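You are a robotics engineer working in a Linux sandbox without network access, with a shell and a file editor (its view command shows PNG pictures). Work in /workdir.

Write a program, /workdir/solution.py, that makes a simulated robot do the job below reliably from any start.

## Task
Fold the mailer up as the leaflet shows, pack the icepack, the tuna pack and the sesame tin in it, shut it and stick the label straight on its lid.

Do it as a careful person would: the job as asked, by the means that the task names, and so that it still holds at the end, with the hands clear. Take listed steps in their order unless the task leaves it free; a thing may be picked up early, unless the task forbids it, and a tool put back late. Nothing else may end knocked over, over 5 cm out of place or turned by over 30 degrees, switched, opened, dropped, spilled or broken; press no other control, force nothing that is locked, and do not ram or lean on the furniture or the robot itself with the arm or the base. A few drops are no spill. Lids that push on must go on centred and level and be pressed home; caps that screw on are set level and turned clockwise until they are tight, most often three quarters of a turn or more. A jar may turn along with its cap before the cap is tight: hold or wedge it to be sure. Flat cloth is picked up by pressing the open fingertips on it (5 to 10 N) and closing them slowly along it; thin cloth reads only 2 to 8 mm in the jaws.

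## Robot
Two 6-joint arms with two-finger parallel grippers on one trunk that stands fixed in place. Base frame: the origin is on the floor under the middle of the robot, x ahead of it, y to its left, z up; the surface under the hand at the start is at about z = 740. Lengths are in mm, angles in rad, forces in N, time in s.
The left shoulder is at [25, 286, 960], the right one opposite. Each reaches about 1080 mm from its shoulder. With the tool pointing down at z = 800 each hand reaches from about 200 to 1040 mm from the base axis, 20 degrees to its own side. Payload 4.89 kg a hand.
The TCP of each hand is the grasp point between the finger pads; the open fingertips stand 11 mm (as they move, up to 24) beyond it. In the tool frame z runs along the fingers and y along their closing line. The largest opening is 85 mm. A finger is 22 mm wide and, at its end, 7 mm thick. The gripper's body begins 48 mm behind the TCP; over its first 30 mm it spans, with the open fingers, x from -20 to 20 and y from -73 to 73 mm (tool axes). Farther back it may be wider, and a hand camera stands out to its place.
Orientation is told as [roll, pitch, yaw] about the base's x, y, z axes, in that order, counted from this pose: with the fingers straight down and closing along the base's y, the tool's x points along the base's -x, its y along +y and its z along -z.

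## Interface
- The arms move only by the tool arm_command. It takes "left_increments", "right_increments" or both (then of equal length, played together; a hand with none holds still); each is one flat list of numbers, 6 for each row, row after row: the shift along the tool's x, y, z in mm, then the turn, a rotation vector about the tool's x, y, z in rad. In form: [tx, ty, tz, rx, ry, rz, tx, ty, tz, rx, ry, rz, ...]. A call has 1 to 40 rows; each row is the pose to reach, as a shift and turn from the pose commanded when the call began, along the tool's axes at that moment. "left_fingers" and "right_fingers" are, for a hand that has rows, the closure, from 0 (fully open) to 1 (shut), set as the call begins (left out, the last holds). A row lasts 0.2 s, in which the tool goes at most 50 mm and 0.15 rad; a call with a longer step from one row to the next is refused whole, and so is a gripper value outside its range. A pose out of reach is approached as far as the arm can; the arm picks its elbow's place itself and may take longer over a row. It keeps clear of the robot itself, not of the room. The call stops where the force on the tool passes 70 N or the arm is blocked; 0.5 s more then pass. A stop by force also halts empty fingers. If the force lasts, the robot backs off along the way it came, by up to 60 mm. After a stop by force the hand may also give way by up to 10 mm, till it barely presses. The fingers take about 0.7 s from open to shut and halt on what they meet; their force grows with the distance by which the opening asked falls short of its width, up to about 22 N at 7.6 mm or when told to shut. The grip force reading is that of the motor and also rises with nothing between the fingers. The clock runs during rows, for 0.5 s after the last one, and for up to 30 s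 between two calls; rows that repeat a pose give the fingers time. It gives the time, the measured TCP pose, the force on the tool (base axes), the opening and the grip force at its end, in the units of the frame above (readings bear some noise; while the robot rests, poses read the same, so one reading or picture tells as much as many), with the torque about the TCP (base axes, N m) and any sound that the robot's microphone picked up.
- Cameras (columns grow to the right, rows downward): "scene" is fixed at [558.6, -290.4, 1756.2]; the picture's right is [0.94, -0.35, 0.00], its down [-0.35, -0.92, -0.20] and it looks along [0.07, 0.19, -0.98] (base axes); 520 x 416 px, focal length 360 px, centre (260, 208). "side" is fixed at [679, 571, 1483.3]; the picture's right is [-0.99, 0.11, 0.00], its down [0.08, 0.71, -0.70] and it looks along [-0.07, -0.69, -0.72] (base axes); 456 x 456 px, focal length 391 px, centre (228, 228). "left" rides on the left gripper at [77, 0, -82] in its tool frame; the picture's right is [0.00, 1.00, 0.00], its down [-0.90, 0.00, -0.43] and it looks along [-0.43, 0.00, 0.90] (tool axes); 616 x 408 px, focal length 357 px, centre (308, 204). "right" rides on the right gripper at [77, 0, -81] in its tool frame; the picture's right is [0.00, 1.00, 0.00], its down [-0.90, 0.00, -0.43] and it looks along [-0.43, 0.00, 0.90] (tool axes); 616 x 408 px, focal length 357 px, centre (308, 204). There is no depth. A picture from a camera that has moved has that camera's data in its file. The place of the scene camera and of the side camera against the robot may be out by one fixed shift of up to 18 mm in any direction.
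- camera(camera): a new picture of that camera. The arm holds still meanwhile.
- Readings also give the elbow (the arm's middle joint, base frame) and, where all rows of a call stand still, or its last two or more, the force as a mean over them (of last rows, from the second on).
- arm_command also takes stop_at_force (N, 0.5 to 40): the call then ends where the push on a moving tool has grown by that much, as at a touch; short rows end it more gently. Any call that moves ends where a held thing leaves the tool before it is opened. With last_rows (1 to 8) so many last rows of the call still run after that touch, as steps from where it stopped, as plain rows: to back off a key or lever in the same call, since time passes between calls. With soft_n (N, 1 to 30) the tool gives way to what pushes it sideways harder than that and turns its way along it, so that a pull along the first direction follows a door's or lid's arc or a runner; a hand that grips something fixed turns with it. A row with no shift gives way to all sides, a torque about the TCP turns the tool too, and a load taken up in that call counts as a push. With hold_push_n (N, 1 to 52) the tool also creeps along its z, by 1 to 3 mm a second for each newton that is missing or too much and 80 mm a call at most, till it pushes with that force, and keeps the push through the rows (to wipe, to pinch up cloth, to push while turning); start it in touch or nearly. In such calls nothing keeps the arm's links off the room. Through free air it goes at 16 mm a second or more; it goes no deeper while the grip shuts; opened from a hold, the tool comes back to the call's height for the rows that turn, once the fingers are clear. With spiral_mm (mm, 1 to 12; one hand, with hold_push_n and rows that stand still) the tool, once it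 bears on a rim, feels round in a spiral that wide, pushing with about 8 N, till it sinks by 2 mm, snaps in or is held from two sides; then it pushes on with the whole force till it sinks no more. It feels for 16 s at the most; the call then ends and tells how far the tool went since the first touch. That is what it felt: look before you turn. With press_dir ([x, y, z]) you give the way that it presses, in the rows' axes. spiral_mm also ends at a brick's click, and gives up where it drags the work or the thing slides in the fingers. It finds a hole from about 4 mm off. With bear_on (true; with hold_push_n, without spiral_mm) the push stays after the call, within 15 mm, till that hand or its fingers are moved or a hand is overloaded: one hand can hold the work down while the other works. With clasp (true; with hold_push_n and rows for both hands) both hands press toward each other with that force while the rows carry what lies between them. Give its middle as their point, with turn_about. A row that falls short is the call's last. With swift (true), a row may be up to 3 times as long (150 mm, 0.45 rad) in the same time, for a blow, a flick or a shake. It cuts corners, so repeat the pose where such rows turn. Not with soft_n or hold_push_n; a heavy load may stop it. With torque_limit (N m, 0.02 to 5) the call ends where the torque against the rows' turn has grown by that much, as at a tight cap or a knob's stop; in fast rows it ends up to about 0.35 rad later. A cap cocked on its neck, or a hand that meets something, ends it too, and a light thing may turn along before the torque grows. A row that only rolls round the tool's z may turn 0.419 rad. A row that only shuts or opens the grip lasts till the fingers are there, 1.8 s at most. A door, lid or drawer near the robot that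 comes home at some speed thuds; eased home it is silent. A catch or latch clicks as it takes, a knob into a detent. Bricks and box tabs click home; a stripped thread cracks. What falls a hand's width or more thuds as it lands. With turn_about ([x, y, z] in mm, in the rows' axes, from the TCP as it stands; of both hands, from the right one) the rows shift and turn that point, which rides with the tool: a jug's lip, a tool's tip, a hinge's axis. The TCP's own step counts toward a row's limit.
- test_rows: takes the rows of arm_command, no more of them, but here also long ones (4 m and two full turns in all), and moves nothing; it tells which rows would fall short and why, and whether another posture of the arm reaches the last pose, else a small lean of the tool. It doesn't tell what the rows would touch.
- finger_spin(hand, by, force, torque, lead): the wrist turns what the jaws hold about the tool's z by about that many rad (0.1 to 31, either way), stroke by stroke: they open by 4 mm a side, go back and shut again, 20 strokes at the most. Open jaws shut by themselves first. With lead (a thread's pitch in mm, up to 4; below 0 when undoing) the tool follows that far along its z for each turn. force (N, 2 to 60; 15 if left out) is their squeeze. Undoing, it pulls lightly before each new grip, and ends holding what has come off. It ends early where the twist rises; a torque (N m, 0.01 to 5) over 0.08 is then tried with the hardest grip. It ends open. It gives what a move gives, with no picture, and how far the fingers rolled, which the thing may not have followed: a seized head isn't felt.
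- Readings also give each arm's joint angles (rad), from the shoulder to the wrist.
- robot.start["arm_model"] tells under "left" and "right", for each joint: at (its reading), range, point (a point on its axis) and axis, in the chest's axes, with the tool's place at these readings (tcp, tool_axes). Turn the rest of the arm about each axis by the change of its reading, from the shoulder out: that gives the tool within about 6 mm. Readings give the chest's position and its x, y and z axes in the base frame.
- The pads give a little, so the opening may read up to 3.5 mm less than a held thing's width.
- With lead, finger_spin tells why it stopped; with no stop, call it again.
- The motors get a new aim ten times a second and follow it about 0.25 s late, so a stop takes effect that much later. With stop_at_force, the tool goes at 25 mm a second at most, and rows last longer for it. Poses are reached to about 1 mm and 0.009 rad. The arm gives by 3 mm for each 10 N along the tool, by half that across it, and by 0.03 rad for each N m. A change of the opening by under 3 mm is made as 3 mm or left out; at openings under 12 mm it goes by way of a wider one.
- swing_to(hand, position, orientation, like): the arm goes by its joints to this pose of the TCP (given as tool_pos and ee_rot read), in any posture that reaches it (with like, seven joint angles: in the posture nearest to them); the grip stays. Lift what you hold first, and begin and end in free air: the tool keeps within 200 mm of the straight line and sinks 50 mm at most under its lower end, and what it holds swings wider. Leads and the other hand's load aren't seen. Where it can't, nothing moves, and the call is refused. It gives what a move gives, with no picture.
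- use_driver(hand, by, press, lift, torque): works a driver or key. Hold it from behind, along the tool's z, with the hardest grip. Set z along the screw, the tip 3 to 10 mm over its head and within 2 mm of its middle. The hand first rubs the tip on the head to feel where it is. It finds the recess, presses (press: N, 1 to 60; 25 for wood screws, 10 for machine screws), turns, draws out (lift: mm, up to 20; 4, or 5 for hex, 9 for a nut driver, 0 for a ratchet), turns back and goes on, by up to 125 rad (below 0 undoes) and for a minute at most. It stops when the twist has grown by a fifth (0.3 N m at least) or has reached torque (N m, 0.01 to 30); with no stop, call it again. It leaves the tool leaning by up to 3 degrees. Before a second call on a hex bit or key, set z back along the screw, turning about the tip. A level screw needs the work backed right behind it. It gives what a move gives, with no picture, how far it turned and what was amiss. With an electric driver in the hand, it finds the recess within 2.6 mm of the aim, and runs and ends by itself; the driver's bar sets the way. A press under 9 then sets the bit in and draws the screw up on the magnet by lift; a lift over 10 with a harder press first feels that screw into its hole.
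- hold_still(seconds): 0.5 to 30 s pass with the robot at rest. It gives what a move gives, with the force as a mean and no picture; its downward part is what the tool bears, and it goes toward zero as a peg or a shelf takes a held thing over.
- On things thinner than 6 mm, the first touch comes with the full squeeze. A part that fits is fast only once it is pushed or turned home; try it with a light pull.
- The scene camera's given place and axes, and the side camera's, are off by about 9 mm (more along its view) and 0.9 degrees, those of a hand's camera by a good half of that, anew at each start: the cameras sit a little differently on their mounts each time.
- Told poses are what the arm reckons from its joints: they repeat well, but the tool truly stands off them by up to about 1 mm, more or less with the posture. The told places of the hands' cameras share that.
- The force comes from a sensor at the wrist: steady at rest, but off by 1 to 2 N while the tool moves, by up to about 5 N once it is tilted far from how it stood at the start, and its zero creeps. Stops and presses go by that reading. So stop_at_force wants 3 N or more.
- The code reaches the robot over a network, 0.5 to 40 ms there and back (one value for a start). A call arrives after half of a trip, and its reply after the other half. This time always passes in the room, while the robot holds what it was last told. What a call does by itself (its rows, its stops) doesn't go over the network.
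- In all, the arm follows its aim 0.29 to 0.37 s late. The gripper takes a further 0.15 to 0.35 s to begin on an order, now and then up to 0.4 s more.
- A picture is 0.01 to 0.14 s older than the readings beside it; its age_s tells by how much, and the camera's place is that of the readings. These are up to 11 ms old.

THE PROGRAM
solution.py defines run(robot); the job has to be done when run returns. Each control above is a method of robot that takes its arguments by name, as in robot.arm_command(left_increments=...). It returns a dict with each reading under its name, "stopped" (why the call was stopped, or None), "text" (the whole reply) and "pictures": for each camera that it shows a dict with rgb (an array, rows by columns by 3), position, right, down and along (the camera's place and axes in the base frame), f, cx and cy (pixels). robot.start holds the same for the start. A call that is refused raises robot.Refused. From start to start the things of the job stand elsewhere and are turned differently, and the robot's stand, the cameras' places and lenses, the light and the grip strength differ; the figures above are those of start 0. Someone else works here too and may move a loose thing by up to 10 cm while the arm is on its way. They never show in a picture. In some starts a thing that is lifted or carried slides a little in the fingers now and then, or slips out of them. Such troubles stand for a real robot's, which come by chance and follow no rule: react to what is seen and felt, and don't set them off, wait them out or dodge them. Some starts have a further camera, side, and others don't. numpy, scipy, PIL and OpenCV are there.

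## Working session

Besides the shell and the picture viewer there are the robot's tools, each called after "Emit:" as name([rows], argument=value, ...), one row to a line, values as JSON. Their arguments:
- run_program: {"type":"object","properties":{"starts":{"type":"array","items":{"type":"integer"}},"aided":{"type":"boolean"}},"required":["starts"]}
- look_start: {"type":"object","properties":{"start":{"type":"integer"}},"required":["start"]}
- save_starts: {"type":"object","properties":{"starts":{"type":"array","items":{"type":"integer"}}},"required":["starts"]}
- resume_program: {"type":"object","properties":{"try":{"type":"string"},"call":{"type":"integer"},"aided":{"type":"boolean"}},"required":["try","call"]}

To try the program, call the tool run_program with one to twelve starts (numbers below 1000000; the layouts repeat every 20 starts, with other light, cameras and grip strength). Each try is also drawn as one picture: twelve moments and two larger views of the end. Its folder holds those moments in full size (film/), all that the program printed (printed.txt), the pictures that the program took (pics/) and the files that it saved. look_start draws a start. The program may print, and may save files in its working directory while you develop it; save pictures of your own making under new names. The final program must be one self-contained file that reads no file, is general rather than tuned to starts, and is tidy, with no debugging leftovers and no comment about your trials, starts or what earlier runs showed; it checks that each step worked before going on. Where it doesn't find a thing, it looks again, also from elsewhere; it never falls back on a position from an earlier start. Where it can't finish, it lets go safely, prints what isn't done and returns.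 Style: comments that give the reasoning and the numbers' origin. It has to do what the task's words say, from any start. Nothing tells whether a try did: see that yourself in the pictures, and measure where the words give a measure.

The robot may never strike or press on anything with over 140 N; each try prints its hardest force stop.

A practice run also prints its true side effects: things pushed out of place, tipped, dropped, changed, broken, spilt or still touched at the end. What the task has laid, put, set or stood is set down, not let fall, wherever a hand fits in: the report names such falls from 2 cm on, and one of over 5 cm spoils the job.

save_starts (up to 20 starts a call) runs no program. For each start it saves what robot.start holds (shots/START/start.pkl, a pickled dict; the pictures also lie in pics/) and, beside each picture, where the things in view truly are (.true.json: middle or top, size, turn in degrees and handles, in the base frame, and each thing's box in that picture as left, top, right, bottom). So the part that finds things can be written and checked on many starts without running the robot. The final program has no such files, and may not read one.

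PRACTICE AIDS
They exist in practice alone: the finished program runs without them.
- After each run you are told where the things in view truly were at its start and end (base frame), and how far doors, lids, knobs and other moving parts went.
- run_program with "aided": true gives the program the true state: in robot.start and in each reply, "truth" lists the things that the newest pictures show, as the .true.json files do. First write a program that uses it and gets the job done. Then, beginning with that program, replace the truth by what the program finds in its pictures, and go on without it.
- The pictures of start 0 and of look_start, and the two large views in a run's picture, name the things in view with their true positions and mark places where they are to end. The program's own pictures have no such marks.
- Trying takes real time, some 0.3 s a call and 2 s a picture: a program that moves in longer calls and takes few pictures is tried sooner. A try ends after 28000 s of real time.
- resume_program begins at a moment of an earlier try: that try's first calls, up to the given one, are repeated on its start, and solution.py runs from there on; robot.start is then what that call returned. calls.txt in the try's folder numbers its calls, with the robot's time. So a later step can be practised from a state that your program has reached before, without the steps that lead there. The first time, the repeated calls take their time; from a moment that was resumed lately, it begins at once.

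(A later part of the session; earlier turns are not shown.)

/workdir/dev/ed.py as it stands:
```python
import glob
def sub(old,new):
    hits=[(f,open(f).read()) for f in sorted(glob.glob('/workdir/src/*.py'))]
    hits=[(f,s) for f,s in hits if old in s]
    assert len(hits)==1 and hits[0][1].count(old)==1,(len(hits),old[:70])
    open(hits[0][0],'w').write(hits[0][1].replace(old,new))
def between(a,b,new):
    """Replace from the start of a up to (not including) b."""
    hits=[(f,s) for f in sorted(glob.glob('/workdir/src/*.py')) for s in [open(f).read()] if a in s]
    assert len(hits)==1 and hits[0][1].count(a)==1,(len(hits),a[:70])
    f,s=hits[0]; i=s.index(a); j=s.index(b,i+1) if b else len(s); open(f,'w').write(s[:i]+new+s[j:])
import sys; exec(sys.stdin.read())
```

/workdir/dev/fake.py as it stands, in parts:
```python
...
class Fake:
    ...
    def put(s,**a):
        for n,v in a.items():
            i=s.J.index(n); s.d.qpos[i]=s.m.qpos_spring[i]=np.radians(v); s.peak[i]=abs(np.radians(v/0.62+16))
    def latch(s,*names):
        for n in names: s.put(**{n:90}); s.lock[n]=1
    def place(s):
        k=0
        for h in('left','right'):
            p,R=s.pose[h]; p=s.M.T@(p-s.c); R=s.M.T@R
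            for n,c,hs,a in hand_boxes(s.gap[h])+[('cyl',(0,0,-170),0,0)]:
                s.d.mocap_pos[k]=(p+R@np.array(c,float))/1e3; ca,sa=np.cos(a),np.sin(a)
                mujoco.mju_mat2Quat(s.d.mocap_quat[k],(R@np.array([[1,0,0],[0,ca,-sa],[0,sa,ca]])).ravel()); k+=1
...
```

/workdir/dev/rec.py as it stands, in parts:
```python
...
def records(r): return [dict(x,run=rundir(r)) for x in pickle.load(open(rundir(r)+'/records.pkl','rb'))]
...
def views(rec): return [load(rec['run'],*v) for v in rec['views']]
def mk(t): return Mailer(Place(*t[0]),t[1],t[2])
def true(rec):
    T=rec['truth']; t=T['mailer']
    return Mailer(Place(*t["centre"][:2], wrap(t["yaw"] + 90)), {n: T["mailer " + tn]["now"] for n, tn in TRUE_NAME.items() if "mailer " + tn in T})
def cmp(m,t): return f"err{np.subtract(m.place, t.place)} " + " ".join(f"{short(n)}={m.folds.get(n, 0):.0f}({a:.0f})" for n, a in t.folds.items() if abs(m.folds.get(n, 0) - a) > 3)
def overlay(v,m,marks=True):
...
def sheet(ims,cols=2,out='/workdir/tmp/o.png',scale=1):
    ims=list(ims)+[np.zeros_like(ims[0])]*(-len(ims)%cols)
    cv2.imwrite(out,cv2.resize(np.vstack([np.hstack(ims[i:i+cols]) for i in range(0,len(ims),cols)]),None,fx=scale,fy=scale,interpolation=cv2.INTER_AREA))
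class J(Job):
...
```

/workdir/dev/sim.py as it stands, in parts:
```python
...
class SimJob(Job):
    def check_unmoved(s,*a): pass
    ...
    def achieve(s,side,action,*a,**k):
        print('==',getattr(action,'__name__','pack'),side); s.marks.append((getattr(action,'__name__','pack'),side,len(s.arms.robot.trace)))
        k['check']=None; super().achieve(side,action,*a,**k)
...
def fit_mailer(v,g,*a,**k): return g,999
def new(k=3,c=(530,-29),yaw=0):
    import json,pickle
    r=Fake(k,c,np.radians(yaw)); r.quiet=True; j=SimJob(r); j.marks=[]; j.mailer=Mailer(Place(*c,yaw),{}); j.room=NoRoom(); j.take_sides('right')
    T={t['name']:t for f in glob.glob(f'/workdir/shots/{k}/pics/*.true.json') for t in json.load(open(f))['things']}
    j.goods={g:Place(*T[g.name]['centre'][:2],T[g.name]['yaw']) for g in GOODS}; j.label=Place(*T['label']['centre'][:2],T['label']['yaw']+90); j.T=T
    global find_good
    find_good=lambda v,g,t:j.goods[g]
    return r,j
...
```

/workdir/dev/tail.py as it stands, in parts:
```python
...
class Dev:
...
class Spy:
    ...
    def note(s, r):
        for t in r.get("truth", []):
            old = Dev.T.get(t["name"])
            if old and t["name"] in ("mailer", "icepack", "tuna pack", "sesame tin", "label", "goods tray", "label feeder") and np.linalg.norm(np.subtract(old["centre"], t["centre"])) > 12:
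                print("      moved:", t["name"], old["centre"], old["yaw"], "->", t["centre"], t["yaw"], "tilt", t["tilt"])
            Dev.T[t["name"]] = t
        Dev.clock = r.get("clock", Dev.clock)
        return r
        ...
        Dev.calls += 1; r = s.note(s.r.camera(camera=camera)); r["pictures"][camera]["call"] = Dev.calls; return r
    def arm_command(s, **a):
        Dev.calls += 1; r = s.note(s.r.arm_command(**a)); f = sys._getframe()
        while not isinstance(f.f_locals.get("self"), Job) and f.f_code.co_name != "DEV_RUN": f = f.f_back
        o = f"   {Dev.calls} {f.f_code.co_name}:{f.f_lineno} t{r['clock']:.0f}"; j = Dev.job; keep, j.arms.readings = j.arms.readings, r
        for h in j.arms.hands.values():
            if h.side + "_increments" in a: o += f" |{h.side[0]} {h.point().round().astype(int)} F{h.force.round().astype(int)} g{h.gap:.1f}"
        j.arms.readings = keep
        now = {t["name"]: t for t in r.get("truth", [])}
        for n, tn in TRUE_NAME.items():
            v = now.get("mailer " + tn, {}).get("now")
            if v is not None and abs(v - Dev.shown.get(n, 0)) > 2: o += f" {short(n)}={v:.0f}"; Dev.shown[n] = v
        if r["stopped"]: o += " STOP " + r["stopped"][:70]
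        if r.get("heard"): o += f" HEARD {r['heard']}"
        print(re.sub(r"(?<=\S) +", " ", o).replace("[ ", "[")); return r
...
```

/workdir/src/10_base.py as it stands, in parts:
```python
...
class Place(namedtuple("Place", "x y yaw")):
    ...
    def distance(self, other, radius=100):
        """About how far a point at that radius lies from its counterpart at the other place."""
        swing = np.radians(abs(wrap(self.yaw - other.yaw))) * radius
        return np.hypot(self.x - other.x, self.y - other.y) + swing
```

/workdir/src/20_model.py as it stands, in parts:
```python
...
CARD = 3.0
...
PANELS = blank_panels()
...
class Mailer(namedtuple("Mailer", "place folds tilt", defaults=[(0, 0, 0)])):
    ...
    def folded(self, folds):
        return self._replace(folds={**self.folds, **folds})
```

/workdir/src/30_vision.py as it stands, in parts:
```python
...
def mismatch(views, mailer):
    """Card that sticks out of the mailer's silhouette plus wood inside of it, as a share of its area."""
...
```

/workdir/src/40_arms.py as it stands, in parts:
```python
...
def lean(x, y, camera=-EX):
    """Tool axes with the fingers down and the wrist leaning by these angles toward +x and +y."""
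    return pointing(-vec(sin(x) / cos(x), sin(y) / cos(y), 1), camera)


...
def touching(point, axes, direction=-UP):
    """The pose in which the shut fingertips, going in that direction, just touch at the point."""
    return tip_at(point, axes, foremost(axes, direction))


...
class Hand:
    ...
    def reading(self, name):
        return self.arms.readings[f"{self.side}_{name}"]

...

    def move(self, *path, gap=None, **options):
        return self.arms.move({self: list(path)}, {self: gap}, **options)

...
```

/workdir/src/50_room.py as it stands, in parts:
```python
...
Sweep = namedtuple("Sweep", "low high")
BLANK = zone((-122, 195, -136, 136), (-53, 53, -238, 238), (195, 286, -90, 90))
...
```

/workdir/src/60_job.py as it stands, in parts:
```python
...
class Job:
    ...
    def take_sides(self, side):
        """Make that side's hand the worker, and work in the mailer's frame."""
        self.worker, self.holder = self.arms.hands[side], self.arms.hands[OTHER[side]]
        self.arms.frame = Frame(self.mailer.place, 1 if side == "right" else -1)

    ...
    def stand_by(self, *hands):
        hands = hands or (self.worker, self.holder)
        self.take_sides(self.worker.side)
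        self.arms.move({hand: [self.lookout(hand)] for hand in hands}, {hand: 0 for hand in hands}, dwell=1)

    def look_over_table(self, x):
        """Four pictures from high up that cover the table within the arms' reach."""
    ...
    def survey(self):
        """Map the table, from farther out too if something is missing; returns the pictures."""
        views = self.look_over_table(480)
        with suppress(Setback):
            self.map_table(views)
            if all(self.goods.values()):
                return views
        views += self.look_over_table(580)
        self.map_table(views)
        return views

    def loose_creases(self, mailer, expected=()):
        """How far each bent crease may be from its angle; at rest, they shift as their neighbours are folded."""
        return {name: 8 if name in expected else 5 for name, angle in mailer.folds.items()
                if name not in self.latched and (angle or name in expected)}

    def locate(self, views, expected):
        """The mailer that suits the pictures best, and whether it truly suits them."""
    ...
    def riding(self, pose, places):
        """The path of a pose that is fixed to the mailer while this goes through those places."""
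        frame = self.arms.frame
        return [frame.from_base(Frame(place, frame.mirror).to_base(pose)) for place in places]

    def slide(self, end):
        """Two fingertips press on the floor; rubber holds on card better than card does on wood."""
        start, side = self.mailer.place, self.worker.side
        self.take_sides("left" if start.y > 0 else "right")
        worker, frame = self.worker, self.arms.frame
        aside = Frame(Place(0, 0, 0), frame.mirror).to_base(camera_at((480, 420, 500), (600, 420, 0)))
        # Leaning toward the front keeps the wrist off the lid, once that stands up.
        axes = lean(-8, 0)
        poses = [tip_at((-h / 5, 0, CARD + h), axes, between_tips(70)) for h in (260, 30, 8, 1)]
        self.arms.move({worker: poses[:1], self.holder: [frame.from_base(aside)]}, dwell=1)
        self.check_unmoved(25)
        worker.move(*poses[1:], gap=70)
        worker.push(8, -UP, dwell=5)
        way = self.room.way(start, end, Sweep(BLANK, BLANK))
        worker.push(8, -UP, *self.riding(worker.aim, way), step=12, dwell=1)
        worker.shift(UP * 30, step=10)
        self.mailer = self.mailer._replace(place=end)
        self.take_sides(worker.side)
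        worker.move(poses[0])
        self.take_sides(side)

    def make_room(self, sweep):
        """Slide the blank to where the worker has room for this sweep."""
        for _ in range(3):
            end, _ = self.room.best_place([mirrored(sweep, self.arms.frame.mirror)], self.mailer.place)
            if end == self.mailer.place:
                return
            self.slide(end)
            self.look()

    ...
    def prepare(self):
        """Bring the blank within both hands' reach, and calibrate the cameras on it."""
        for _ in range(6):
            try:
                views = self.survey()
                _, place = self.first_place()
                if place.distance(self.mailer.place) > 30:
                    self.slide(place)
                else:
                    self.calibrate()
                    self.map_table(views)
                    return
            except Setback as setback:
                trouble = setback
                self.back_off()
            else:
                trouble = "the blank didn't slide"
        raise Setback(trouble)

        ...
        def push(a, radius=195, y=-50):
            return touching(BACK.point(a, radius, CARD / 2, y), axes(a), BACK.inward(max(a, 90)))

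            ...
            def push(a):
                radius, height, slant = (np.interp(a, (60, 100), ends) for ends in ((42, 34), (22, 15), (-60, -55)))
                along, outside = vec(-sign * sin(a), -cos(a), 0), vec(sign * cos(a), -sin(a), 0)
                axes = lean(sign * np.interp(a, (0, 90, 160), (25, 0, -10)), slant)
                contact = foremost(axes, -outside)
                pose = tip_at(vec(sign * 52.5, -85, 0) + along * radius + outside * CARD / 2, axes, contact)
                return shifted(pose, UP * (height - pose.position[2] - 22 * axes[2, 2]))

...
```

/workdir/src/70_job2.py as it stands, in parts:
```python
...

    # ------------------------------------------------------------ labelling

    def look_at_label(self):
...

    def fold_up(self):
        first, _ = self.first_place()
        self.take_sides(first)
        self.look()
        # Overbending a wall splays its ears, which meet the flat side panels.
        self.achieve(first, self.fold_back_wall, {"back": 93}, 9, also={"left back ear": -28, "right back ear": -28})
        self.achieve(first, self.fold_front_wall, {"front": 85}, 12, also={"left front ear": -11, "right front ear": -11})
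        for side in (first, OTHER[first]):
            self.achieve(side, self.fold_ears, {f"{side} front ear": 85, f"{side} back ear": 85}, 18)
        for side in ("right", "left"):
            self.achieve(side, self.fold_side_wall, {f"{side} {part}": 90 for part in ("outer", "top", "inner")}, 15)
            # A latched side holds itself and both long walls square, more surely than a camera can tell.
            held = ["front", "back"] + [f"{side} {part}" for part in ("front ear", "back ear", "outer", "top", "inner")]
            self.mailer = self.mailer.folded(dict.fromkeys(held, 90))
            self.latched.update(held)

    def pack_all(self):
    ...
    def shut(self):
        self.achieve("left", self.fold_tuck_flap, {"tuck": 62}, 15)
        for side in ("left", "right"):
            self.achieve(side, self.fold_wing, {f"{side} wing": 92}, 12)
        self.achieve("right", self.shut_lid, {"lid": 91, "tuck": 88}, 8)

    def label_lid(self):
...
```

```bash
cd /workdir && cut -c1-190 runs/052_start20/log.txt | grep -v "^   .*\(stand_by\|look_over\)" | head -150
```

```text
  map_table@2 support=239 [ 673.7 -149.7   -1. ] err[ 1.7  1.3 -0. ]  
  icepack@2 [576.4 213.6 -73.8] ([584.0, 214.0, 752.0], -73.0, 0)
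  tuna pack@2 [731.8 261.5 -72.9] ([743.0, 262.0, 752.0], -73.0, 0)
  sesame tin@2 [658.7 238.3 -90. ] ([664.0, 238.0, 752.0], -73.0, 0)
  best place [ 565. -110.    0.] -31.4 edge 495.0
  best place [ 565. -140.   -5.] -14.5 edge 495.0
   7 slide:992 t27 |l [-151 567 380] F[0 0 0] g0.0 |r [-51 0 255] F[0 0 1] g0.0
  check_unmoved@8 support=162 moved 1.7 
   9 slide:994 t29 |r [1 0 -3] F[-1 1 2] g70.3
   10 slide:995 t31 |r [1 0 -5] F[-1 0 7] g71.8
      moved: mailer [672.0, -151.0, 741.0] -91.0 -> [655.0, -150.0, 741.0] -92.0 tilt 0
   11 slide:997 t32 |r [-12 1 -3] F[0 0 0] g70.3 STOP stopped in row 4 (right hand): the held thing left the tool; the comma
      moved: mailer [655.0, -150.0, 741.0] -92.0 -> [573.0, -143.0, 741.0] -96.0 tilt 0
   12 slide:997 t35 |r [-107 8 -4] F[2 0 7] g71.0
   13 slide:998 t36 |r [-109 8 23] F[0 0 0] g70.3
   14 slide:1001 t38 |r [-51 0 256] F[0 0 0] g70.3
  map_table@16 support=348 [ 573.4 -140.7   -5.9] err[0.4 2.3 0.1]  
  icepack@16 [577.  213.6 -73.7] ([584.0, 214.0, 752.0], -73.0, 0)
  tuna pack@16 [731.6 261.3 -73.3] ([743.0, 262.0, 752.0], -73.0, 0)
  sesame tin@16 [658.8 237.6  71.6] ([664.0, 238.0, 752.0], -73.0, 0)
  best place [ 567.5 -110.    -5. ] -29.3 edge 497.5
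  best place [ 573.4 -140.7   -5.9] -16.4 edge 497.5
   23 calibrate:930 t66 |l [18 5 206] F[-1 0 -1] g0.0 |r [-56 280 281] F[0 -1 0] g0.0
   25 calibrate:930 t72 |l [18 -41 202] F[0 1 0] g0.0 |r [-56 280 280] F[0 0 0] g0.0
   29 calibrate:930 t78 |l [-55 281 280] F[1 -1 0] g0.0 |r [19 5 205] F[-1 -1 0] g0.0
   31 calibrate:930 t83 |l [-56 280 280] F[-1 0 0] g0.0 |r [19 -41 201] F[0 1 0] g0.0
  calibrate@22 support=788 [ 572.9 -142.4   -6.5] err[-0.1  0.6 -0.5]  {'left': array([ 1.4,  1. ,  3.3, -0.7, -0.1, -0.2]), 'right': array([-4.9, -3.4, -0.7, -0.5,  0.3,  0.4])}
  map_table@16 support=389 [ 574.7 -142.4   -6.3] err[ 1.7  0.6 -0.3]  
  icepack@16 [584.1 214.1 -73.9] ([584.0, 214.0, 752.0], -73.0, 0)
  tuna pack@16 [739.9 262.3 -73.2] ([743.0, 262.0, 752.0], -73.0, 0)
  sesame tin@16 [666.2 238.5  63.4] ([664.0, 238.0, 752.0], -73.0, 0)
  best place [ 572.5 -110.    -5. ] -29.3 edge 502.5
  best place [ 574.7 -142.4   -6.3] -20.3 edge 502.5
  look@35 seen=True misfit=0.0000 0.2s [ 572.3 -142.    -6.5] err[-0.7  1.  -0.5] 
== fold_back_wall left call 36 t 104.9
  best place [ 572.3 -142.    -6.5] 24.4 edge 502.5
   37 hold_down:946 t107 |r [-10 145 54] F[0 0 1] g0.0
  check_unmoved@38 support=148 moved 0.1 
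   39 hold_down:949 t108 |r [-10 145 10] F[0 0 0] g0.0
   40 hold_down:950 t111 |r [-9 145 6] F[-6 -3 36] g0.0
   41 lift_by_edge:1053 t117 |l [191 -96 6] F[-1 0 0] g45.9
   42 lift_by_edge:1054 t118 |l [192 -96 0] F[-1 0 2] g45.9 STOP stopped in row 6 (left hand): the force on the tool changed by as much
   43 lift_by_edge:1055 t120 |l [185 -94 0] F[0 0 0] g45.9
   44 lift_by_edge:1057 t122 |l [183 -94 0] F[4 -1 0] g47.4
   45 lift_by_edge:1057 t123 |l [182 -94 0] F[5 -2 0] g47.4
   46 lift_by_edge:1064 t126 |l [175 -93 45] F[5 -1 0] g47.4 back=11 lid=9 lw=4
   47 lift_by_edge:1064 t128 |l [155 -93 87] F[4 -2 1] g47.4 back=25 lid=13 lw=6
   48 lift_by_edge:1064 t130 |l [123 -93 121] F[4 -3 2] g47.4 back=42
   49 lift_by_edge:1069 t131 |l [132 -92 132] F[-1 1 0] g45.9 back=10 lid=-2 lw=1
   50 fold_back_wall:1083 t133 |l [162 -132 142] F[0 0 0] g0.0
   51 fold_back_wall:1100 t136 |l [246 -57 13] F[0 0 1] g0.0 back=13
   52 fold_back_wall:1101 t141 |l [-35 -41 168] F[1 0 1] g0.0 back=114 lid=8 rt=3
   53 fold_back_wall:1103 t144 |l [33 29 51] F[1 -1 1] g0.0 back=118 lid=1
   54 fold_back_wall:1104 t147 |l [10 30 35] F[10 0 31] g0.0 back=146 lbe=-17 rbe=-17
   55 fold_back_wall:1111 t148 |l [9 30 33] F[9 0 30] g0.0 back=148 lbe=-24 rbe=-24
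   56 fold_back_wall:1111 t149 |l [8 30 32] F[7 0 21] g0.0 lbe=-29 rbe=-29
   57 fold_back_wall:1111 t150 |l [8 30 32] F[7 0 21] g0.0 back=150 lbe=-33 rbe=-33
   58 fold_back_wall:1111 t150 |l [7 30 31] F[6 0 19] g0.0 lbe=-37 rbe=-37
   59 fold_back_wall:1111 t151 |l [7 30 30] F[5 0 18] g0.0 back=152 lbe=-42 rbe=-42
   60 fold_back_wall:1112 t158 |l [100 -121 189] F[0 1 1] g0.0 back=87 rbe=-19
   61 fold_back_wall:1114 t160 |l [40 -190 239] F[0 0 0] g0.0
   62 lift_holder:954 t162 |r [-10 145 23] F[1 -1 0] g0.0
  look@64 seen=True misfit=0.0010 0.2s [ 571.8 -142.2   -6.1] err[-0.2  0.8 -0.1] 
== fold_front_wall left call 65 t 165.0
  best place [ 571.8 -142.2   -6.1] 24.4 edge 502.5
   66 hold_down:946 t167 |r [-1 55 54] F[1 0 0] g0.0
  check_unmoved@67 support=119 moved 0.4 
   68 hold_down:949 t169 |r [0 55 10] F[1 -1 1] g0.0
   69 hold_down:950 t171 |r [0 55 6] F[-6 -1 36] g0.0
   70 lift_by_edge:1053 t176 |l [-108 30 7] F[0 0 1] g45.5
   71 lift_by_edge:1054 t177 |l [-107 30 -1] F[0 1 0] g45.5
   72 lift_by_edge:1055 t179 |l [-100 30 -1] F[0 1 -1] g45.5
   73 lift_by_edge:1057 t180 |l [-96 30 -1] F[-9 0 2] g47.7
   74 lift_by_edge:1057 t182 |l [-96 30 -1] F[-12 0 2] g48.1
   75 lift_by_edge:1064 t184 |l [-94 30 13] F[-11 0 -2] g48.1 front=12
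   76 lift_by_edge:1064 t185 |l [-88 30 29] F[-12 -2 2] g48.1 front=26
   77 lift_by_edge:1064 t187 |l [-79 30 44] F[-12 -2 4] g48.1 front=40
   78 lift_by_edge:1069 t188 |l [-87 30 53] F[0 1 -2] g45.5 front=15
   79 fold_front_wall:1132 t197 |l [-92 0 87] F[0 1 0] g45.5 front=48
   80 lift_holder:954 t199 |r [0 55 21] F[1 0 0] g0.0
   81 hold_down:946 t200 |r [10 145 54] F[0 0 0] g0.0
   82 hold_down:949 t201 |r [10 144 10] F[0 0 0] g0.0
   83 hold_down:950 t203 |r [10 144 6] F[-6 -3 36] g0.0
   84 fold_front_wall:1141 t205 |l [-104 20 19] F[0 0 1] g0.0
   85 fold_front_wall:1144 t211 |l [-17 21 39] F[-2 1 2] g0.0 front=134
   86 fold_front_wall:1144 t212 |l [-14 21 35] F[-2 -1 9] g0.0 front=139 lfe=-4 rfe=-5
   87 fold_front_wall:1144 t213 |l [-11 21 32] F[-6 -1 17] g0.0 front=144 lfe=-13 rfe=-13
   88 fold_front_wall:1144 t214 |l [-10 21 30] F[-7 -2 18] g0.0 front=147 lfe=-20 rfe=-20
   89 fold_front_wall:1144 t216 |l [-8 21 28] F[-12 -3 18] g0.0 front=149 lfe=-28 rfe=-28
   90 fold_front_wall:1147 t219 |l [-73 21 43] F[-1 0 0] g0.0 front=84 lfe=-10 rfe=-10
   91 fold_front_wall:1148 t220 |l [-103 20 103] F[0 0 0] g0.0
   92 lift_holder:954 t222 |r [10 144 22] F[1 -1 0] g0.0
  look@94 seen=True misfit=0.0023 2.4s [ 573.5 -142.5   -6.4] err[-0.5  0.5 -0.4] front=-103(84) lfe=4(-10) rfe=4(-10)
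  best place [ 573.5 -142.5   -6.4] 24.4 edge 502.5
   96 hold_down:946 t231 |r [0 56 54] F[0 0 0] g0.0
  check_unmoved@97 support=101 moved 0.7 
   98 hold_down:949 t232 |r [0 56 10] F[1 -1 0] g0.0
   99 hold_down:950 t235 |r [0 56 6] F[-7 -1 36] g0.0
   100 lift_by_edge:1053 t239 |l [-104 32 17] F[-2 -2 22] g47.4
   101 lift_by_edge:1054 t240 |l [-103 32 16] F[-1 0 2] g45.5 STOP stopped in row 3 (left hand): the force on the tool changed by as much
   102 lift_by_edge:1055 t242 |l [-96 32 17] F[-1 1 2] g45.5 front=91
   103 lift_by_edge:1057 t244 |l [-79 32 16] F[-1 1 1] g45.5 front=105
   104 lift_by_edge:1057 t245 |l [-70 32 16] F[-3 1 0] g45.9 front=114
   105 lift_by_edge:1064 t247 |l [-62 32 29] F[-3 0 0] g45.5 front=118
   106 lift_by_edge:1069 t249 |l [-77 32 33] F[-1 1 0] g45.5 front=102
   107 lift_by_edge:1053 t251 |l [-102 31 18] F[-3 -4 26] g47.7 front=85
   108 lift_by_edge:1054 t252 |l [-101 31 18] F[-2 0 1] g45.5 STOP stopped in row 3 (left hand): the force on the tool changed by as much
   109 lift_by_edge:1055 t254 |l [-94 31 18] F[-1 2 2] g45.5 front=91
   110 lift_by_edge:1057 t256 |l [-78 31 17] F[-1 0 1] g45.1 front=105
   111 lift_by_edge:1057 t257 |l [-69 31 17] F[-3 0 0] g45.9 front=115
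   112 lift_by_edge:1064 t259 |l [-61 31 30] F[-3 0 -1] g45.5 front=120
   113 lift_by_edge:1069 t260 |l [-77 31 34] F[-1 0 0] g45.5 front=102
   114 lift_by_edge:1053 t262 |l [-103 31 17] F[-3 -3 21] g47.4 front=86
   115 lift_by_edge:1054 t263 |l [-102 31 16] F[0 0 1] g45.5 STOP stopped in row 2 (left hand): the force on the tool changed by as much
   116 lift_by_edge:1055 t265 |l [-95 31 17] F[-1 1 1] g45.5 front=92
   117 lift_by_edge:1057 t267 |l [-80 31 16] F[-1 1 1] g45.5 front=104
   118 lift_by_edge:1057 t268 |l [-69 31 16] F[-3 1 0] g45.9 front=116
   119 lift_by_edge:1064 t270 |l [-62 31 30] F[-2 0 0] g45.5 front=119
   120 lift_by_edge:1069 t271 |l [-77 31 34] F[0 1 0] g45.5 front=102
   121 lift_by_edge:1053 t273 |l [-103 31 17] F[-3 -2 23] g47.4 front=85
   122 lift_by_edge:1054 t275 |l [-101 31 16] F[0 0 1] g45.5 STOP stopped in row 3 (left hand): the force on the tool changed by as much
   123 lift_by_edge:1055 t276 |l [-94 31 17] F[-1 1 2] g45.5 front=92
   124 lift_by_edge:1057 t278 |l [-78 31 17] F[-1 0 1] g45.5 front=104
   125 lift_by_edge:1057 t280 |l [-69 31 16] F[-3 1 0] g45.9 front=115
   126 lift_by_edge:1064 t281 |l [-62 31 30] F[-3 1 0] g45.5 front=118
   127 lift_by_edge:1069 t282 |l [-77 31 34] F[-1 1 0] g45.5 front=101
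  !! SETBACK the edge slipped off the finger
   128 back_off:1571 t283 |l [-77 31 34] F[-1 1 0] g45.5
   129 back_off:1575 t285 |l [-77 31 33] F[-2 0 -1] g57.4 front=107
   130 back_off:1576 t286 |l [-82 31 108] F[0 1 -1] g57.7 front=84
   131 back_off:1577 t288 |l [-81 31 250] F[0 0 0] g57.7
   132 back_off:1571 t289 |r [2 56 6] F[-3 -1 46] g0.0
   133 back_off:1575 t292 |r [3 56 7] F[0 0 3] g12.9
   134 back_off:1576 t293 |r [0 93 48] F[0 0 -1] g11.8
  !! SETBACK the right hand fell short of its pose
  !! SETBACK the right hand fell short of its pose
   136 back_off:1571 t298 |l [-56 -151 279] F[0 0 0] g0.0
   137 back_off:1571 t299 |r [-62 133 253] F[0 0 0] g0.0
  !! SETBACK the right hand fell short of its pose
Stopped: the right hand fell short of its pose. Not done: folding, packing, shutting, labelling.
```

```bash
cd /workdir && tail -14 runs/052_start20/log.txt | cut -c1-190; tail -8 runs/052_start20/calls.txt | cut -c1-300; python3 dev/rec.py <<'EOF'
R=[r for r in records('052_start20') if r['kind']=='locate' and r['views'][0][0]==94]+[r for r in records('052_start37') if r['kind']=='locate' and r['views'][0][0]==125]
ims=[]
for r in R:
    V=views(r); t=true(r); print(mismatch(V,t)); g=mk(r['before']).folded(r['expected']); j=J(mk(r['before'])); j.latched=set()
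    m,n=fit_mailer(V,g,j.loose_creases(g,r['expected'])); print(n,mismatch(V,m),cmp(m,t),mismatch(V,g),cmp(g,t))
    ims+=[overlay(v,m) for v in V]
sheet(ims,2)
EOF
```

```text
   128 back_off:1571 t283 |l [-77 31 34] F[-1 1 0] g45.5
   129 back_off:1575 t285 |l [-77 31 33] F[-2 0 -1] g57.4 front=107
   130 back_off:1576 t286 |l [-82 31 108] F[0 1 -1] g57.7 front=84
   131 back_off:1577 t288 |l [-81 31 250] F[0 0 0] g57.7
   132 back_off:1571 t289 |r [2 56 6] F[-3 -1 46] g0.0
   133 back_off:1575 t292 |r [3 56 7] F[0 0 3] g12.9
   134 back_off:1576 t293 |r [0 93 48] F[0 0 -1] g11.8
  !! SETBACK the right hand fell short of its pose
   135 stand_by:845 t297 |l [-56 -151 279] F[0 0 1] g0.0 |r [-59 142 266] F[1 0 0] g0.0
  !! SETBACK the right hand fell short of its pose
   136 back_off:1571 t298 |l [-56 -151 279] F[0 0 0] g0.0
   137 back_off:1571 t299 |r [-62 133 253] F[0 0 0] g0.0
  !! SETBACK the right hand fell short of its pose
Stopped: the right hand fell short of its pose. Not done: folding, packing, shutting, labelling.
130 286.5 s arm_command
131 287.9 s arm_command
132 288.7 s arm_command
133 291.6 s arm_command
134 293.2 s arm_command
135 297.4 s arm_command
136 298.3 s arm_command
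137 299.1 s arm_command
0.004360137319267297
282 0.014225174097296225 err[-0.5  0.5 -0.3] front=74(84) lfe=-2(-10) rfe=-2(-10) 0.008672050284446611 err[-2.2  0.8 -0.1] 
0.0007454342154304882
276 0.01036891326454065 err[-1.1  0.6 -0.3] front=73(84) lfe=-3(-10) rfe=-2(-10) 0.0446675545538367 err[-4.  7.  1.] front=75(84) back=87(84) lfe=-4(-10) rfe=-4(-10)
```

View /workdir/tmp/o.png

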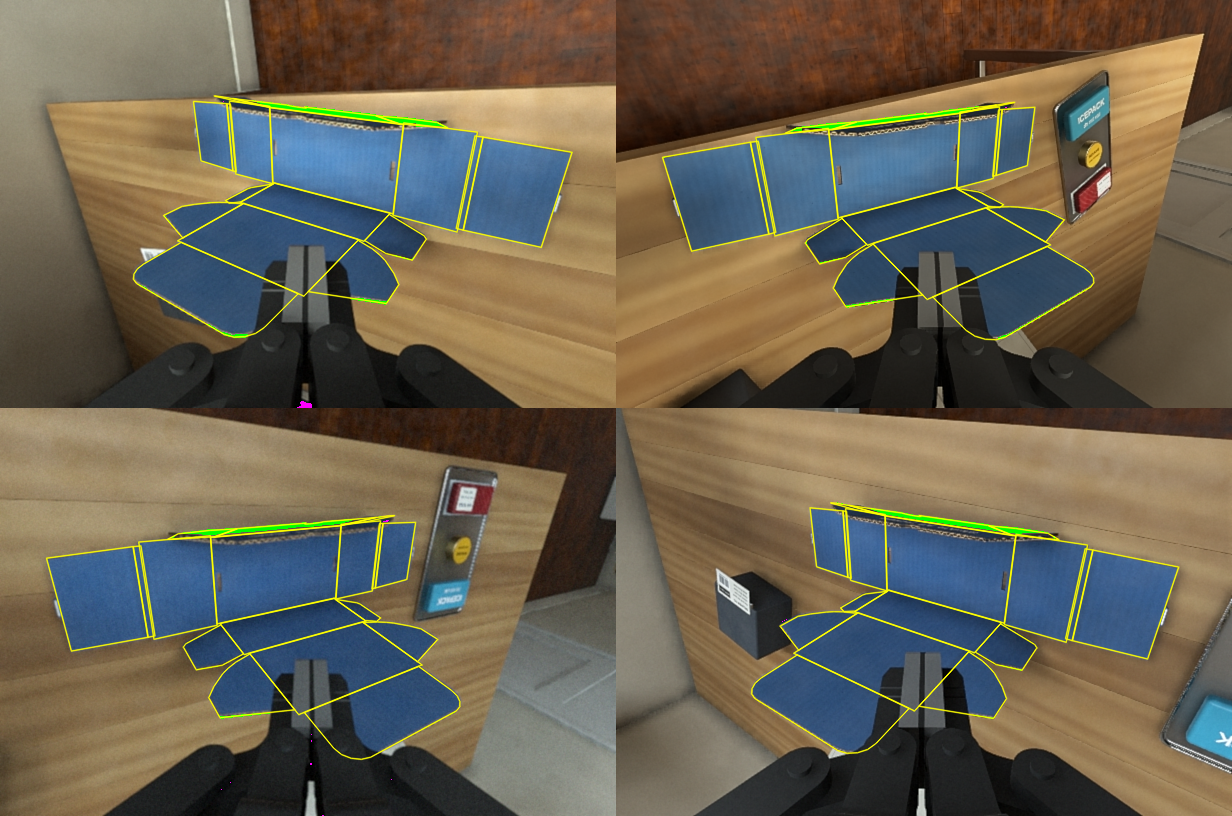

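```bash
cd /workdir && python3 dev/ed.py <<'EOF'
sub('''        expected = guess.folds.get(name, 0)
        # A small charge on each degree keeps a panel that hides in the silhouette at its expected angle.
        angle = min(expected + np.arange(-140, 100, 5),
                    key=lambda a: 2e-5 * abs(a - expected) + mismatch(views, guess.folded({name: a})))
''','''        expected, lowest = guess.folds.get(name, 0), -3 if PANELS[name].parent == "floor" else -90
        # A small charge on each degree keeps a panel that hides in the silhouette at its expected angle.
        angle = min((a for a in expected + np.arange(-140, 100, 5) if a > lowest),
                    key=lambda a: 2e-5 * abs(a - expected) + mismatch(views, guess.folded({name: a})))
''')
sub('''            mailer, support = fit_mailer(views, start, self.loose_creases(start, expected))
            misfit = mismatch(views, mailer)
''','''            loose = self.loose_creases(start, expected)
            mailer, support = fit_mailer(views, start, loose)
            # A panel that is seen edge-on can be drawn to its neighbour's edge, which the silhouette shows up.
            for name in loose:
                mailer = min(mailer, mailer.folded({name: start.folds.get(name, 0)}), key=partial(mismatch, views))
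            misfit = mismatch(views, mailer)
''')
EOF
cat > tmp/reloc.py <<'EOF'
import os
for d in RUNS:
    print('##',d); latched=set()
    for r in records(d):
        if r['kind']!='locate': continue
        b=mk(r['before']); j=J(b); j.latched={n for n,a in b.folds.items() if a==90}
        V=views(r); t0=time.time(); m,seen=j.locate(V,r['expected']); t=true(r)
        e=abs(np.subtract(m.place,t.place)); mf=mismatch(V,m)
        if not seen or mf>0.006 or e.max()>2 or any(abs(m.folds.get(n,0)-a)>6 for n,a in t.folds.items()): print(r['views'][0][0],seen,round(mf,4),round(time.time()-t0,1),cmp(m,t))
EOF
(echo "RUNS=['052_start20','052_start22','052_start37']"; cat tmp/reloc.py) | python3 dev/rec.py
cat > dev/x4.py <<'EOF'

def DEV_RUN(robot):
    r=robot.r; s=r.start
    def show(x,n): print(n,[x[k] for k in ('right_tool_pos','right_ee_rot','right_contact_force','right_finger_gap','clock')],x.get('stopped'))
    show(s,'start')
    x=r.swing_to(hand='right',position=s['right_tool_pos'],orientation=s['right_ee_rot'],like=s['right_joint angles']); show(x,'swing'); print(x['text'][:400])
    x=r.arm_command(right_increments=[0]*12); show(x,'still')
    x=r.arm_command(right_increments=[0,0,-20,0,0,0]*3); show(x,'back20')
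    x=r.arm_command(right_increments=[0,0,10,0,0,0]*3); show(x,'fwd10')
    print()
EOF
dev/build dev dev/x4.py
```

```text
## 052_start20
94 True 0.0003 0.2 err[-0.5  0.5 -0.3] lfe=-2(-10) rfe=-2(-10)
## 052_start22
104 True 0.0022 0.2 err[-0.3 -0.6  0.4] lfe=-4(-10) rfe=-3(-10)
114 True 0.0075 0.2 err[-0.6 -1.1  0.2] front=78(84) lfe=-4(-10) rfe=-1(-10)
124 True 0.0036 0.2 err[-0.4 -0.   0.2] front=79(84) lfe=-6(-10) rfe=-1(-10)
140 True 0.0022 0.2 err[-0.  -1.3  0.3] lfe=-4(-10)
150 True 0.0045 0.2 err[ 0.3 -0.6 -0.3] lfe=-4(-10)
209 True 0.0044 0.3 err[ 0.1 -1.   0.2] front=79(90) rfe=81(90) rbe=83(89) rt=92(87)
238 True 0.0028 0.2 err[ 0.5 -0.8 -0.4] lfe=83(90) lbe=82(89)
434 True 0.0009 0.1 err[-0.  -0.7 -0.4] lid=98(92) tuck=80(88) lw=96(92)
444 True 0.0009 0.1 err[ 0.1 -0.5 -0.5] lid=98(92) tuck=79(88) lw=96(92)
460 True 0.0009 0.2 err[ 0.1 -0.8 -0.4] lid=102(92) tuck=77(88) lw=96(92)
## 052_start37
125 True 0.0016 0.2 err[-1.1  0.6 -0.3] front=75(84) lfe=-3(-10) rfe=-2(-10)
141 True 0.0005 0.2 err[-1.5  0.6 -0.3] lfe=-3(-10)
152 True 0.0006 0.2 err[-0.9  0.5 -0.4] lfe=-3(-10)
211 True 0.0022 0.2 err[-0.9  1.  -0.2] front=78(90) rfe=79(89) rbe=82(89) rt=90(86)
240 True 0.0019 0.2 err[-1.2  0.5 -0.3] lfe=83(90) lbe=82(89) rt=90(86) ri=90(94)
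494 True 0.0 0.2 err[-0.9  0.9  0.2] lid=98(92) tuck=81(88) rt=90(86) ri=90(94)
loads
```

Emit:
resume_program(try="052_start20", call=127)

```text
start 20: the program ran to its end; ended at 287 s after 4 calls; force stops 0; side effects: kit box front is still touched; picture: runs/053_start20/film.png
truly, at the start (base frame, mm): mailer middle [672.0, -151.0, 741.0], turned -91.0 degrees; icepack middle [584.0, 214.0, 752.0], turned 107.0 degrees; mailer inside top [676.0, -151.0, 743.0], turned -91.0 degrees; tuna pack middle [743.0, 262.0, 752.0], turned 107.0 degrees; sesame tin middle [664.0, 238.0, 752.0], turned 107.0 degrees; label middle [756.0, -445.0, 815.0], turned -79.0 degrees; mailer right inner wall middle [668.0, -350.0, 741.0], turned to -0.0 degrees (shut 90.0, open 0.0); mailer right wall top middle [669.0, -313.0, 741.0], turned to -0.0 degrees (shut 90.0, open 0.0); mailer right front ear middle [585.0, -257.0, 741.0], turned to -0.0 degrees (shut 90.0, open 0.0); mailer right outer wall middle [669.0, -275.0, 741.0], turned to -0.0 degrees (shut 90.0, open 0.0); mailer right back ear middle [755.0, -261.0, 741.0], turned to 0.0 degrees (shut 90.0, open 0.0); goods tray middle [664.0, 238.0, 744.0], turned 107.0 degrees; label feeder middle [815.0, -434.0, 777.0], turned -79.0 degrees; mailer front wall middle [586.0, -149.0, 741.0], turned to 0.0 degrees (shut 90.0, open 0.0); mailer back wall middle [759.0, -153.0, 741.0], turned to -0.0 degrees (shut 90.0, open 0.0); mailer right lid wing middle [841.0, -258.0, 741.0], turned to 0.0 degrees (shut 90.0, open 0.0)
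truly, at the end (base frame, mm): mailer middle [586.0, -144.0, 742.0], turned -94.0 degrees; icepack middle [584.0, 214.0, 752.0], turned 107.0 degrees; mailer inside top [590.0, -144.0, 743.0], turned -94.0 degrees; tuna pack middle [743.0, 262.0, 752.0], turned 107.0 degrees; sesame tin middle [664.0, 238.0, 752.0], turned 107.0 degrees; label middle [756.0, -445.0, 815.0], turned -79.0 degrees; mailer right front ear middle [521.0, -247.0, 775.0], turned to -10.2 degrees (shut 90.0, open 0.0); mailer right outer wall middle [576.0, -267.0, 742.0], turned to 0.0 degrees (shut 90.0, open 0.0); mailer front wall middle [533.0, -140.0, 776.0], turned to 88.1 degrees (shut 90.0, open 0.0); mailer right back ear middle [639.0, -255.0, 774.0], turned to -18.7 degrees (shut 90.0, open 0.0); mailer right wall top middle [574.0, -305.0, 742.0], turned to 1.1 degrees (shut 90.0, open 0.0); mailer back wall middle [640.0, -148.0, 777.0], turned to 85.2 degrees (shut 90.0, open 0.0); mailer right lid wing middle [638.0, -251.0, 860.0], turned to 0.0 degrees (shut 90.0, open 0.0); mailer right inner wall middle [571.0, -343.0, 742.0], turned to -0.0 degrees (shut 90.0, open 0.0); mailer left front ear middle [538.0, -33.0, 775.0], turned to -10.2 degrees (shut 90.0, open 0.0); mailer lid middle [646.0, -149.0, 861.0], turned to 1.3 degrees (shut 90.0, open 0.0)
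truly, parts that move: mailer right inner wall turns from 90 (shut) to 0 (open) degrees: -0 at the start, -0 to -0 on the way, -0 at the end; mailer right wall top turns from 90 (shut) to 0 (open) degrees: -0 at the start, -0 to 2.6 on the way, 1.1 at the end; mailer right front ear turns from 90 (shut) to 0 (open) degrees: -0 at the start, -27.6 to 1.1 on the way, -10.2 at the end; mailer right outer wall turns from 90 (shut) to 0 (open) degrees: -0 at the start, -0.1 to 0.7 on the way, 0 at the end; mailer right back ear turns from 90 (shut) to 0 (open) degrees: 0 at the start, -42 to 0 on the way, -18.7 at the end; mailer front wall turns from 90 (shut) to 0 (open) degrees: 0 at the start, 0 to 149.1 on the way, 88.1 at the end; mailer back wall turns from 90 (shut) to 0 (open) degrees: -0 at the start, -0 to 152.5 on the way, 85.2 at the end; mailer right lid wing turns from 90 (shut) to 0 (open) degrees: 0 at the start, 0 to 0 on the way, 0 at the end
```

```bash
cd /workdir && dev/last 400
```

```text
start [[566.8, -216.6, 761.3], [0.897, -0.002, -0.114], [-3.0, 1.7, 46.2], 0.0, 282.3] None
swing [[566.9, -216.6, 761.4], [0.899, 0.0, -0.113], [0.5, -0.1, 1.2], 0.0, 283.1] None
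clock: 283.1
left_tool_pos: [492.1, -164.9, 797.2]
left_ee_rot: [0.087, 0.0, -1.682]
left_contact_force: [-1.0, -0.3, 0.1]
left_moment: [0.06, -0.08, 0.0]
left_finger_gap: 45.5
left_gripper_force: 0.1
left_joint angles: [0.768, 0.75, 0.0, 1.477, 2.295, 1.623, -0.918]
left_elbow: [264.1, 213.9, 1271.0]
right_tool_pos: [566.9, -216.6, 761.4]
right_ee_rot: [0.899, 0.0, -0.113]
right_contact_force: [0
still [[566.9, -216.5, 761.4], [0.897, 0.0, -0.114], [0.6, 0.2, 0.8], 0.0, 284.1] None
back20 [[565.3, -232.3, 773.9], [0.897, 0.0, -0.112], [0.8, 0.2, -0.5], 0.0, 285.3] None
fwd10 [[565.7, -224.0, 767.3], [0.897, 0.0, -0.114], [0.4, -0.1, 0.2], 0.0, 286.5] None
```

```bash
cd /workdir && python3 dev/ed.py <<'EOF'
between('    def slide(self, end):','    def make_room','''    def slide(self, end):
        """Each hand presses a fingertip on a side panel; rubber holds on card better than card does on wood."""
        sides = {self.worker: -1, self.holder: 1}

        def over(*heights):
            # Leaning toward the front keeps the wrists off the lid's wings, once those stand up.
            return {hand: [touching((-5 - h / 5, sign * 156, CARD + h), lean(-10, sign * 8)) for h in heights]
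                    for hand, sign in sides.items()}

        self.arms.move(over(260), dict.fromkeys(sides, 0), dwell=1)
        self.check_unmoved(25)
        self.arms.move(over(30, 8, 1))
        # 3 mm of give make 9 N.
        self.arms.move(over(-3), dwell=1)
        way = self.room.way(self.mailer.place, end, Sweep(BLANK, BLANK))
        self.arms.move({hand: self.riding(hand.aim, way) for hand in sides}, step=12, dwell=1)
        self.mailer = self.mailer._replace(place=end)
        self.take_sides(self.worker.side)
        self.arms.move(over(10, 260))

''')
sub('''    def move(self, *path, gap=None, **options):''','''    def relax(self):
        """Make the measured pose the commanded one, whatever that had become; this ends any push."""
        self.arms.readings = self.arms.robot.swing_to(
            hand=self.side, position=self.reading("tool_pos"), orientation=self.reading("ee_rot"),
            like=self.reading("joint angles"))
        self.commanded, self.loaded = self.measured, False

    def move(self, *path, gap=None, **options):''')
sub('''            with suppress(Setback):
                hand.move(hand.pose)
''','''            with suppress(Setback, self.arms.robot.Refused):
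                hand.relax()
''')
sub('''                if place.distance(self.mailer.place) > 30:
                    self.slide(place)''','''                self.take_sides("left" if self.mailer.place.y > 0 else "right")
                if place.distance(self.mailer.place) > 30:
                    self.slide(place)''')
sub('''        self.achieve("right", self.shut_lid, {"lid": 91, "tuck": 88}, 8)
''','''        self.achieve("right", self.shut_lid, {"lid": 91, "tuck": 88}, 16, check=self.is_shut)
        self.latch(["lid", "tuck", "left wing", "right wing"])
''')
sub('''            held = ["front", "back"] + [f"{side} {part}" for part in ("front ear", "back ear", "outer", "top", "inner")]
            self.mailer = self.mailer.folded(dict.fromkeys(held, 90))
            self.latched.update(held)
''','''            self.latch(["front", "back"] + [f"{side} {part}" for part in ("front ear", "back ear", "outer", "top", "inner")])
''')
sub('''    def fold_up(self):''','''    def latch(self, creases):
        self.mailer = self.mailer.folded(dict.fromkeys(creases, 90))
        self.latched.update(creases)

    def fold_up(self):''')
sub('''    # ------------------------------------------------------------ labelling
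''','''    def is_shut(self):
        """A flap that has missed the opening would slant out in front of the wall."""
        return self.lid_angle > 84 and self.lid_angle + self.mailer.folds["tuck"] > 173

    # ------------------------------------------------------------ labelling
''')
EOF
python3 - <<'EOF'
s=open('/workdir/dev/tail.py').read()
s=s.replace('''    def arm_command(s, **a):''','''    def swing_to(s, **a):
        Dev.calls += 1; r = s.note(s.r.swing_to(**a)); print(f"   {Dev.calls} relax {a['hand']}", r.get("stopped")); return r
    def arm_command(s, **a):''')
s=s.replace('''o += " STOP " + r["stopped"][:70]''','''o += " touch" if "changed by as much" in r["stopped"] else " heldleft" if "held thing left" in r["stopped"] else " STOP " + r["stopped"][:120]''')
open('/workdir/dev/tail.py','w').write(s)
EOF
python3 dev/sim.py <<'EOF'
for f in (dict(BW=99,FW=85,Lfe=-11,Lbe=-28,Rfe=85,Rbe=85),dict(BW=85,FW=79,Lfe=-25,Lbe=-28,Rfe=0,Rbe=0),{}):
    r,j=new(); r.quiet=False
    r.put(**f); j.stand_by(); print(f)
    j.slide(j.mailer.place); j.stand_by()
for c,y in (((751,49),-49),((726,4),-58),((696,148),-60),((729,-113),3),((607,-165),-18),((442,150),0),((483,-58),12),((692,25),-21),((632,-77),17)):
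    r,j=new(3,c,y); r.quiet=True; print(c,y); j.look_over_table(480); j.take_sides('right'); j.slide(j.mailer.place); j.look_over_table(480)
EOF
```

```text
{'BW': 99, 'FW': 85, 'Lfe': -11, 'Lbe': -28, 'Rfe': 85, 'Rbe': 85}
   call 4 slide:1007 l.pad>Lout:0.6 r.pad>Rout:0.6 l.backing>Lin:0.1 r.backing>Rin:0.1
   call 5 slide:1009 l.pad>Lout:0.5 l.backing>Lin:0.1 r.pad>Rout:0.5 r.backing>Rin:0.1
   call 6 slide:1012 l.pad>Lout:0.5 r.pad>Rout:0.5
{'BW': 85, 'FW': 79, 'Lfe': -25, 'Lbe': -28, 'Rfe': 0, 'Rbe': 0}
   call 4 slide:1007 l.pad>Lout:0.6 r.pad>Rout:0.6 l.backing>Lin:0.1 r.backing>Rin:0.1
   call 5 slide:1009 l.pad>Lout:0.5 l.backing>Lin:0.1 r.pad>Rout:0.5 r.backing>Rin:0.1
   call 6 slide:1012 l.pad>Lout:0.5 r.pad>Rout:0.5
{}
   call 4 slide:1007 l.pad>Lout:0.6 r.pad>Rout:0.6 l.backing>Lin:0.1 r.backing>Rin:0.1
   call 5 slide:1009 l.pad>Lout:0.5 l.backing>Lin:0.1 r.pad>Rout:0.5 r.backing>Rin:0.1
   call 6 slide:1012 l.pad>Lout:0.5 r.pad>Rout:0.5
(751, 49) -49
(726, 4) -58
(696, 148) -60
(729, -113) 3
(607, -165) -18
(442, 150) 0
(483, -58) 12
(692, 25) -21
(632, -77) 17
```

```bash
cd /workdir && python3 dev/ed.py <<'EOF'
sub("lean(-10, sign * 8)","lean(-8, 0)")
EOF
python3 dev/sim.py <<'EOF'
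for f in (dict(BW=99,FW=85,Lfe=-11,Lbe=-28,Rfe=85,Rbe=85),dict(BW=85,FW=79,Lfe=-25,Lbe=-28,Rfe=0,Rbe=0)):
    r,j=new(); r.quiet=False
    r.put(**f); j.stand_by(); print(f)
    j.slide(j.mailer.place); j.stand_by()
for c,y in (((751,49),-49),((726,4),-58),((696,148),-60),((729,-113),3)):
    r,j=new(3,c,y); r.quiet=True; print(c,y); j.look_over_table(480); j.take_sides('right'); j.slide(j.mailer.place); j.look_over_table(480)
EOF
dev/build dev
```

```text
{'BW': 99, 'FW': 85, 'Lfe': -11, 'Lbe': -28, 'Rfe': 85, 'Rbe': 85}
   call 4 slide:1007 l.pad>Lout:0.6 l.pad>Ltop:0.8 r.pad>Rout:0.6 r.pad>Rtop:0.8
   call 5 slide:1009 l.pad>Lout:0.5 l.pad>Ltop:0.8 r.pad>Rout:0.5 r.pad>Rtop:0.8
   call 6 slide:1012 l.pad>Lout:0.5 l.pad>Ltop:0.6 r.pad>Rout:0.5 r.pad>Rtop:0.6
{'BW': 85, 'FW': 79, 'Lfe': -25, 'Lbe': -28, 'Rfe': 0, 'Rbe': 0}
   call 4 slide:1007 l.pad>Lout:0.6 r.pad>Rout:0.6 l.pad>Ltop:0.8 r.pad>Rtop:0.8
   call 5 slide:1009 l.pad>Lout:0.5 l.pad>Ltop:0.8 r.pad>Rout:0.5 r.pad>Rtop:0.8
   call 6 slide:1012 l.pad>Lout:0.5 l.pad>Ltop:0.6 r.pad>Rout:0.5 r.pad>Rtop:0.6
(751, 49) -49
   call 5 slide:1007 l.pad>Ltop:0.8 r.pad>Rtop:0.8
   call 6 slide:1009 l.pad>Ltop:0.8 r.pad>Rtop:0.8
(726, 4) -58
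   call 5 slide:1007 l.pad>Ltop:0.8 r.pad>Rtop:0.8
   call 6 slide:1009 l.pad>Ltop:0.8 r.pad>Rtop:0.8
(696, 148) -60
   call 5 slide:1007 l.pad>Ltop:0.8 r.pad>Rtop:0.8
   call 6 slide:1009 l.pad>Ltop:0.8 r.pad>Rtop:0.8
(729, -113) 3
   call 5 slide:1007 l.pad>Ltop:0.8 r.pad>Rtop:0.8
   call 6 slide:1009 l.pad>Ltop:0.8 r.pad>Rtop:0.8
loads
```

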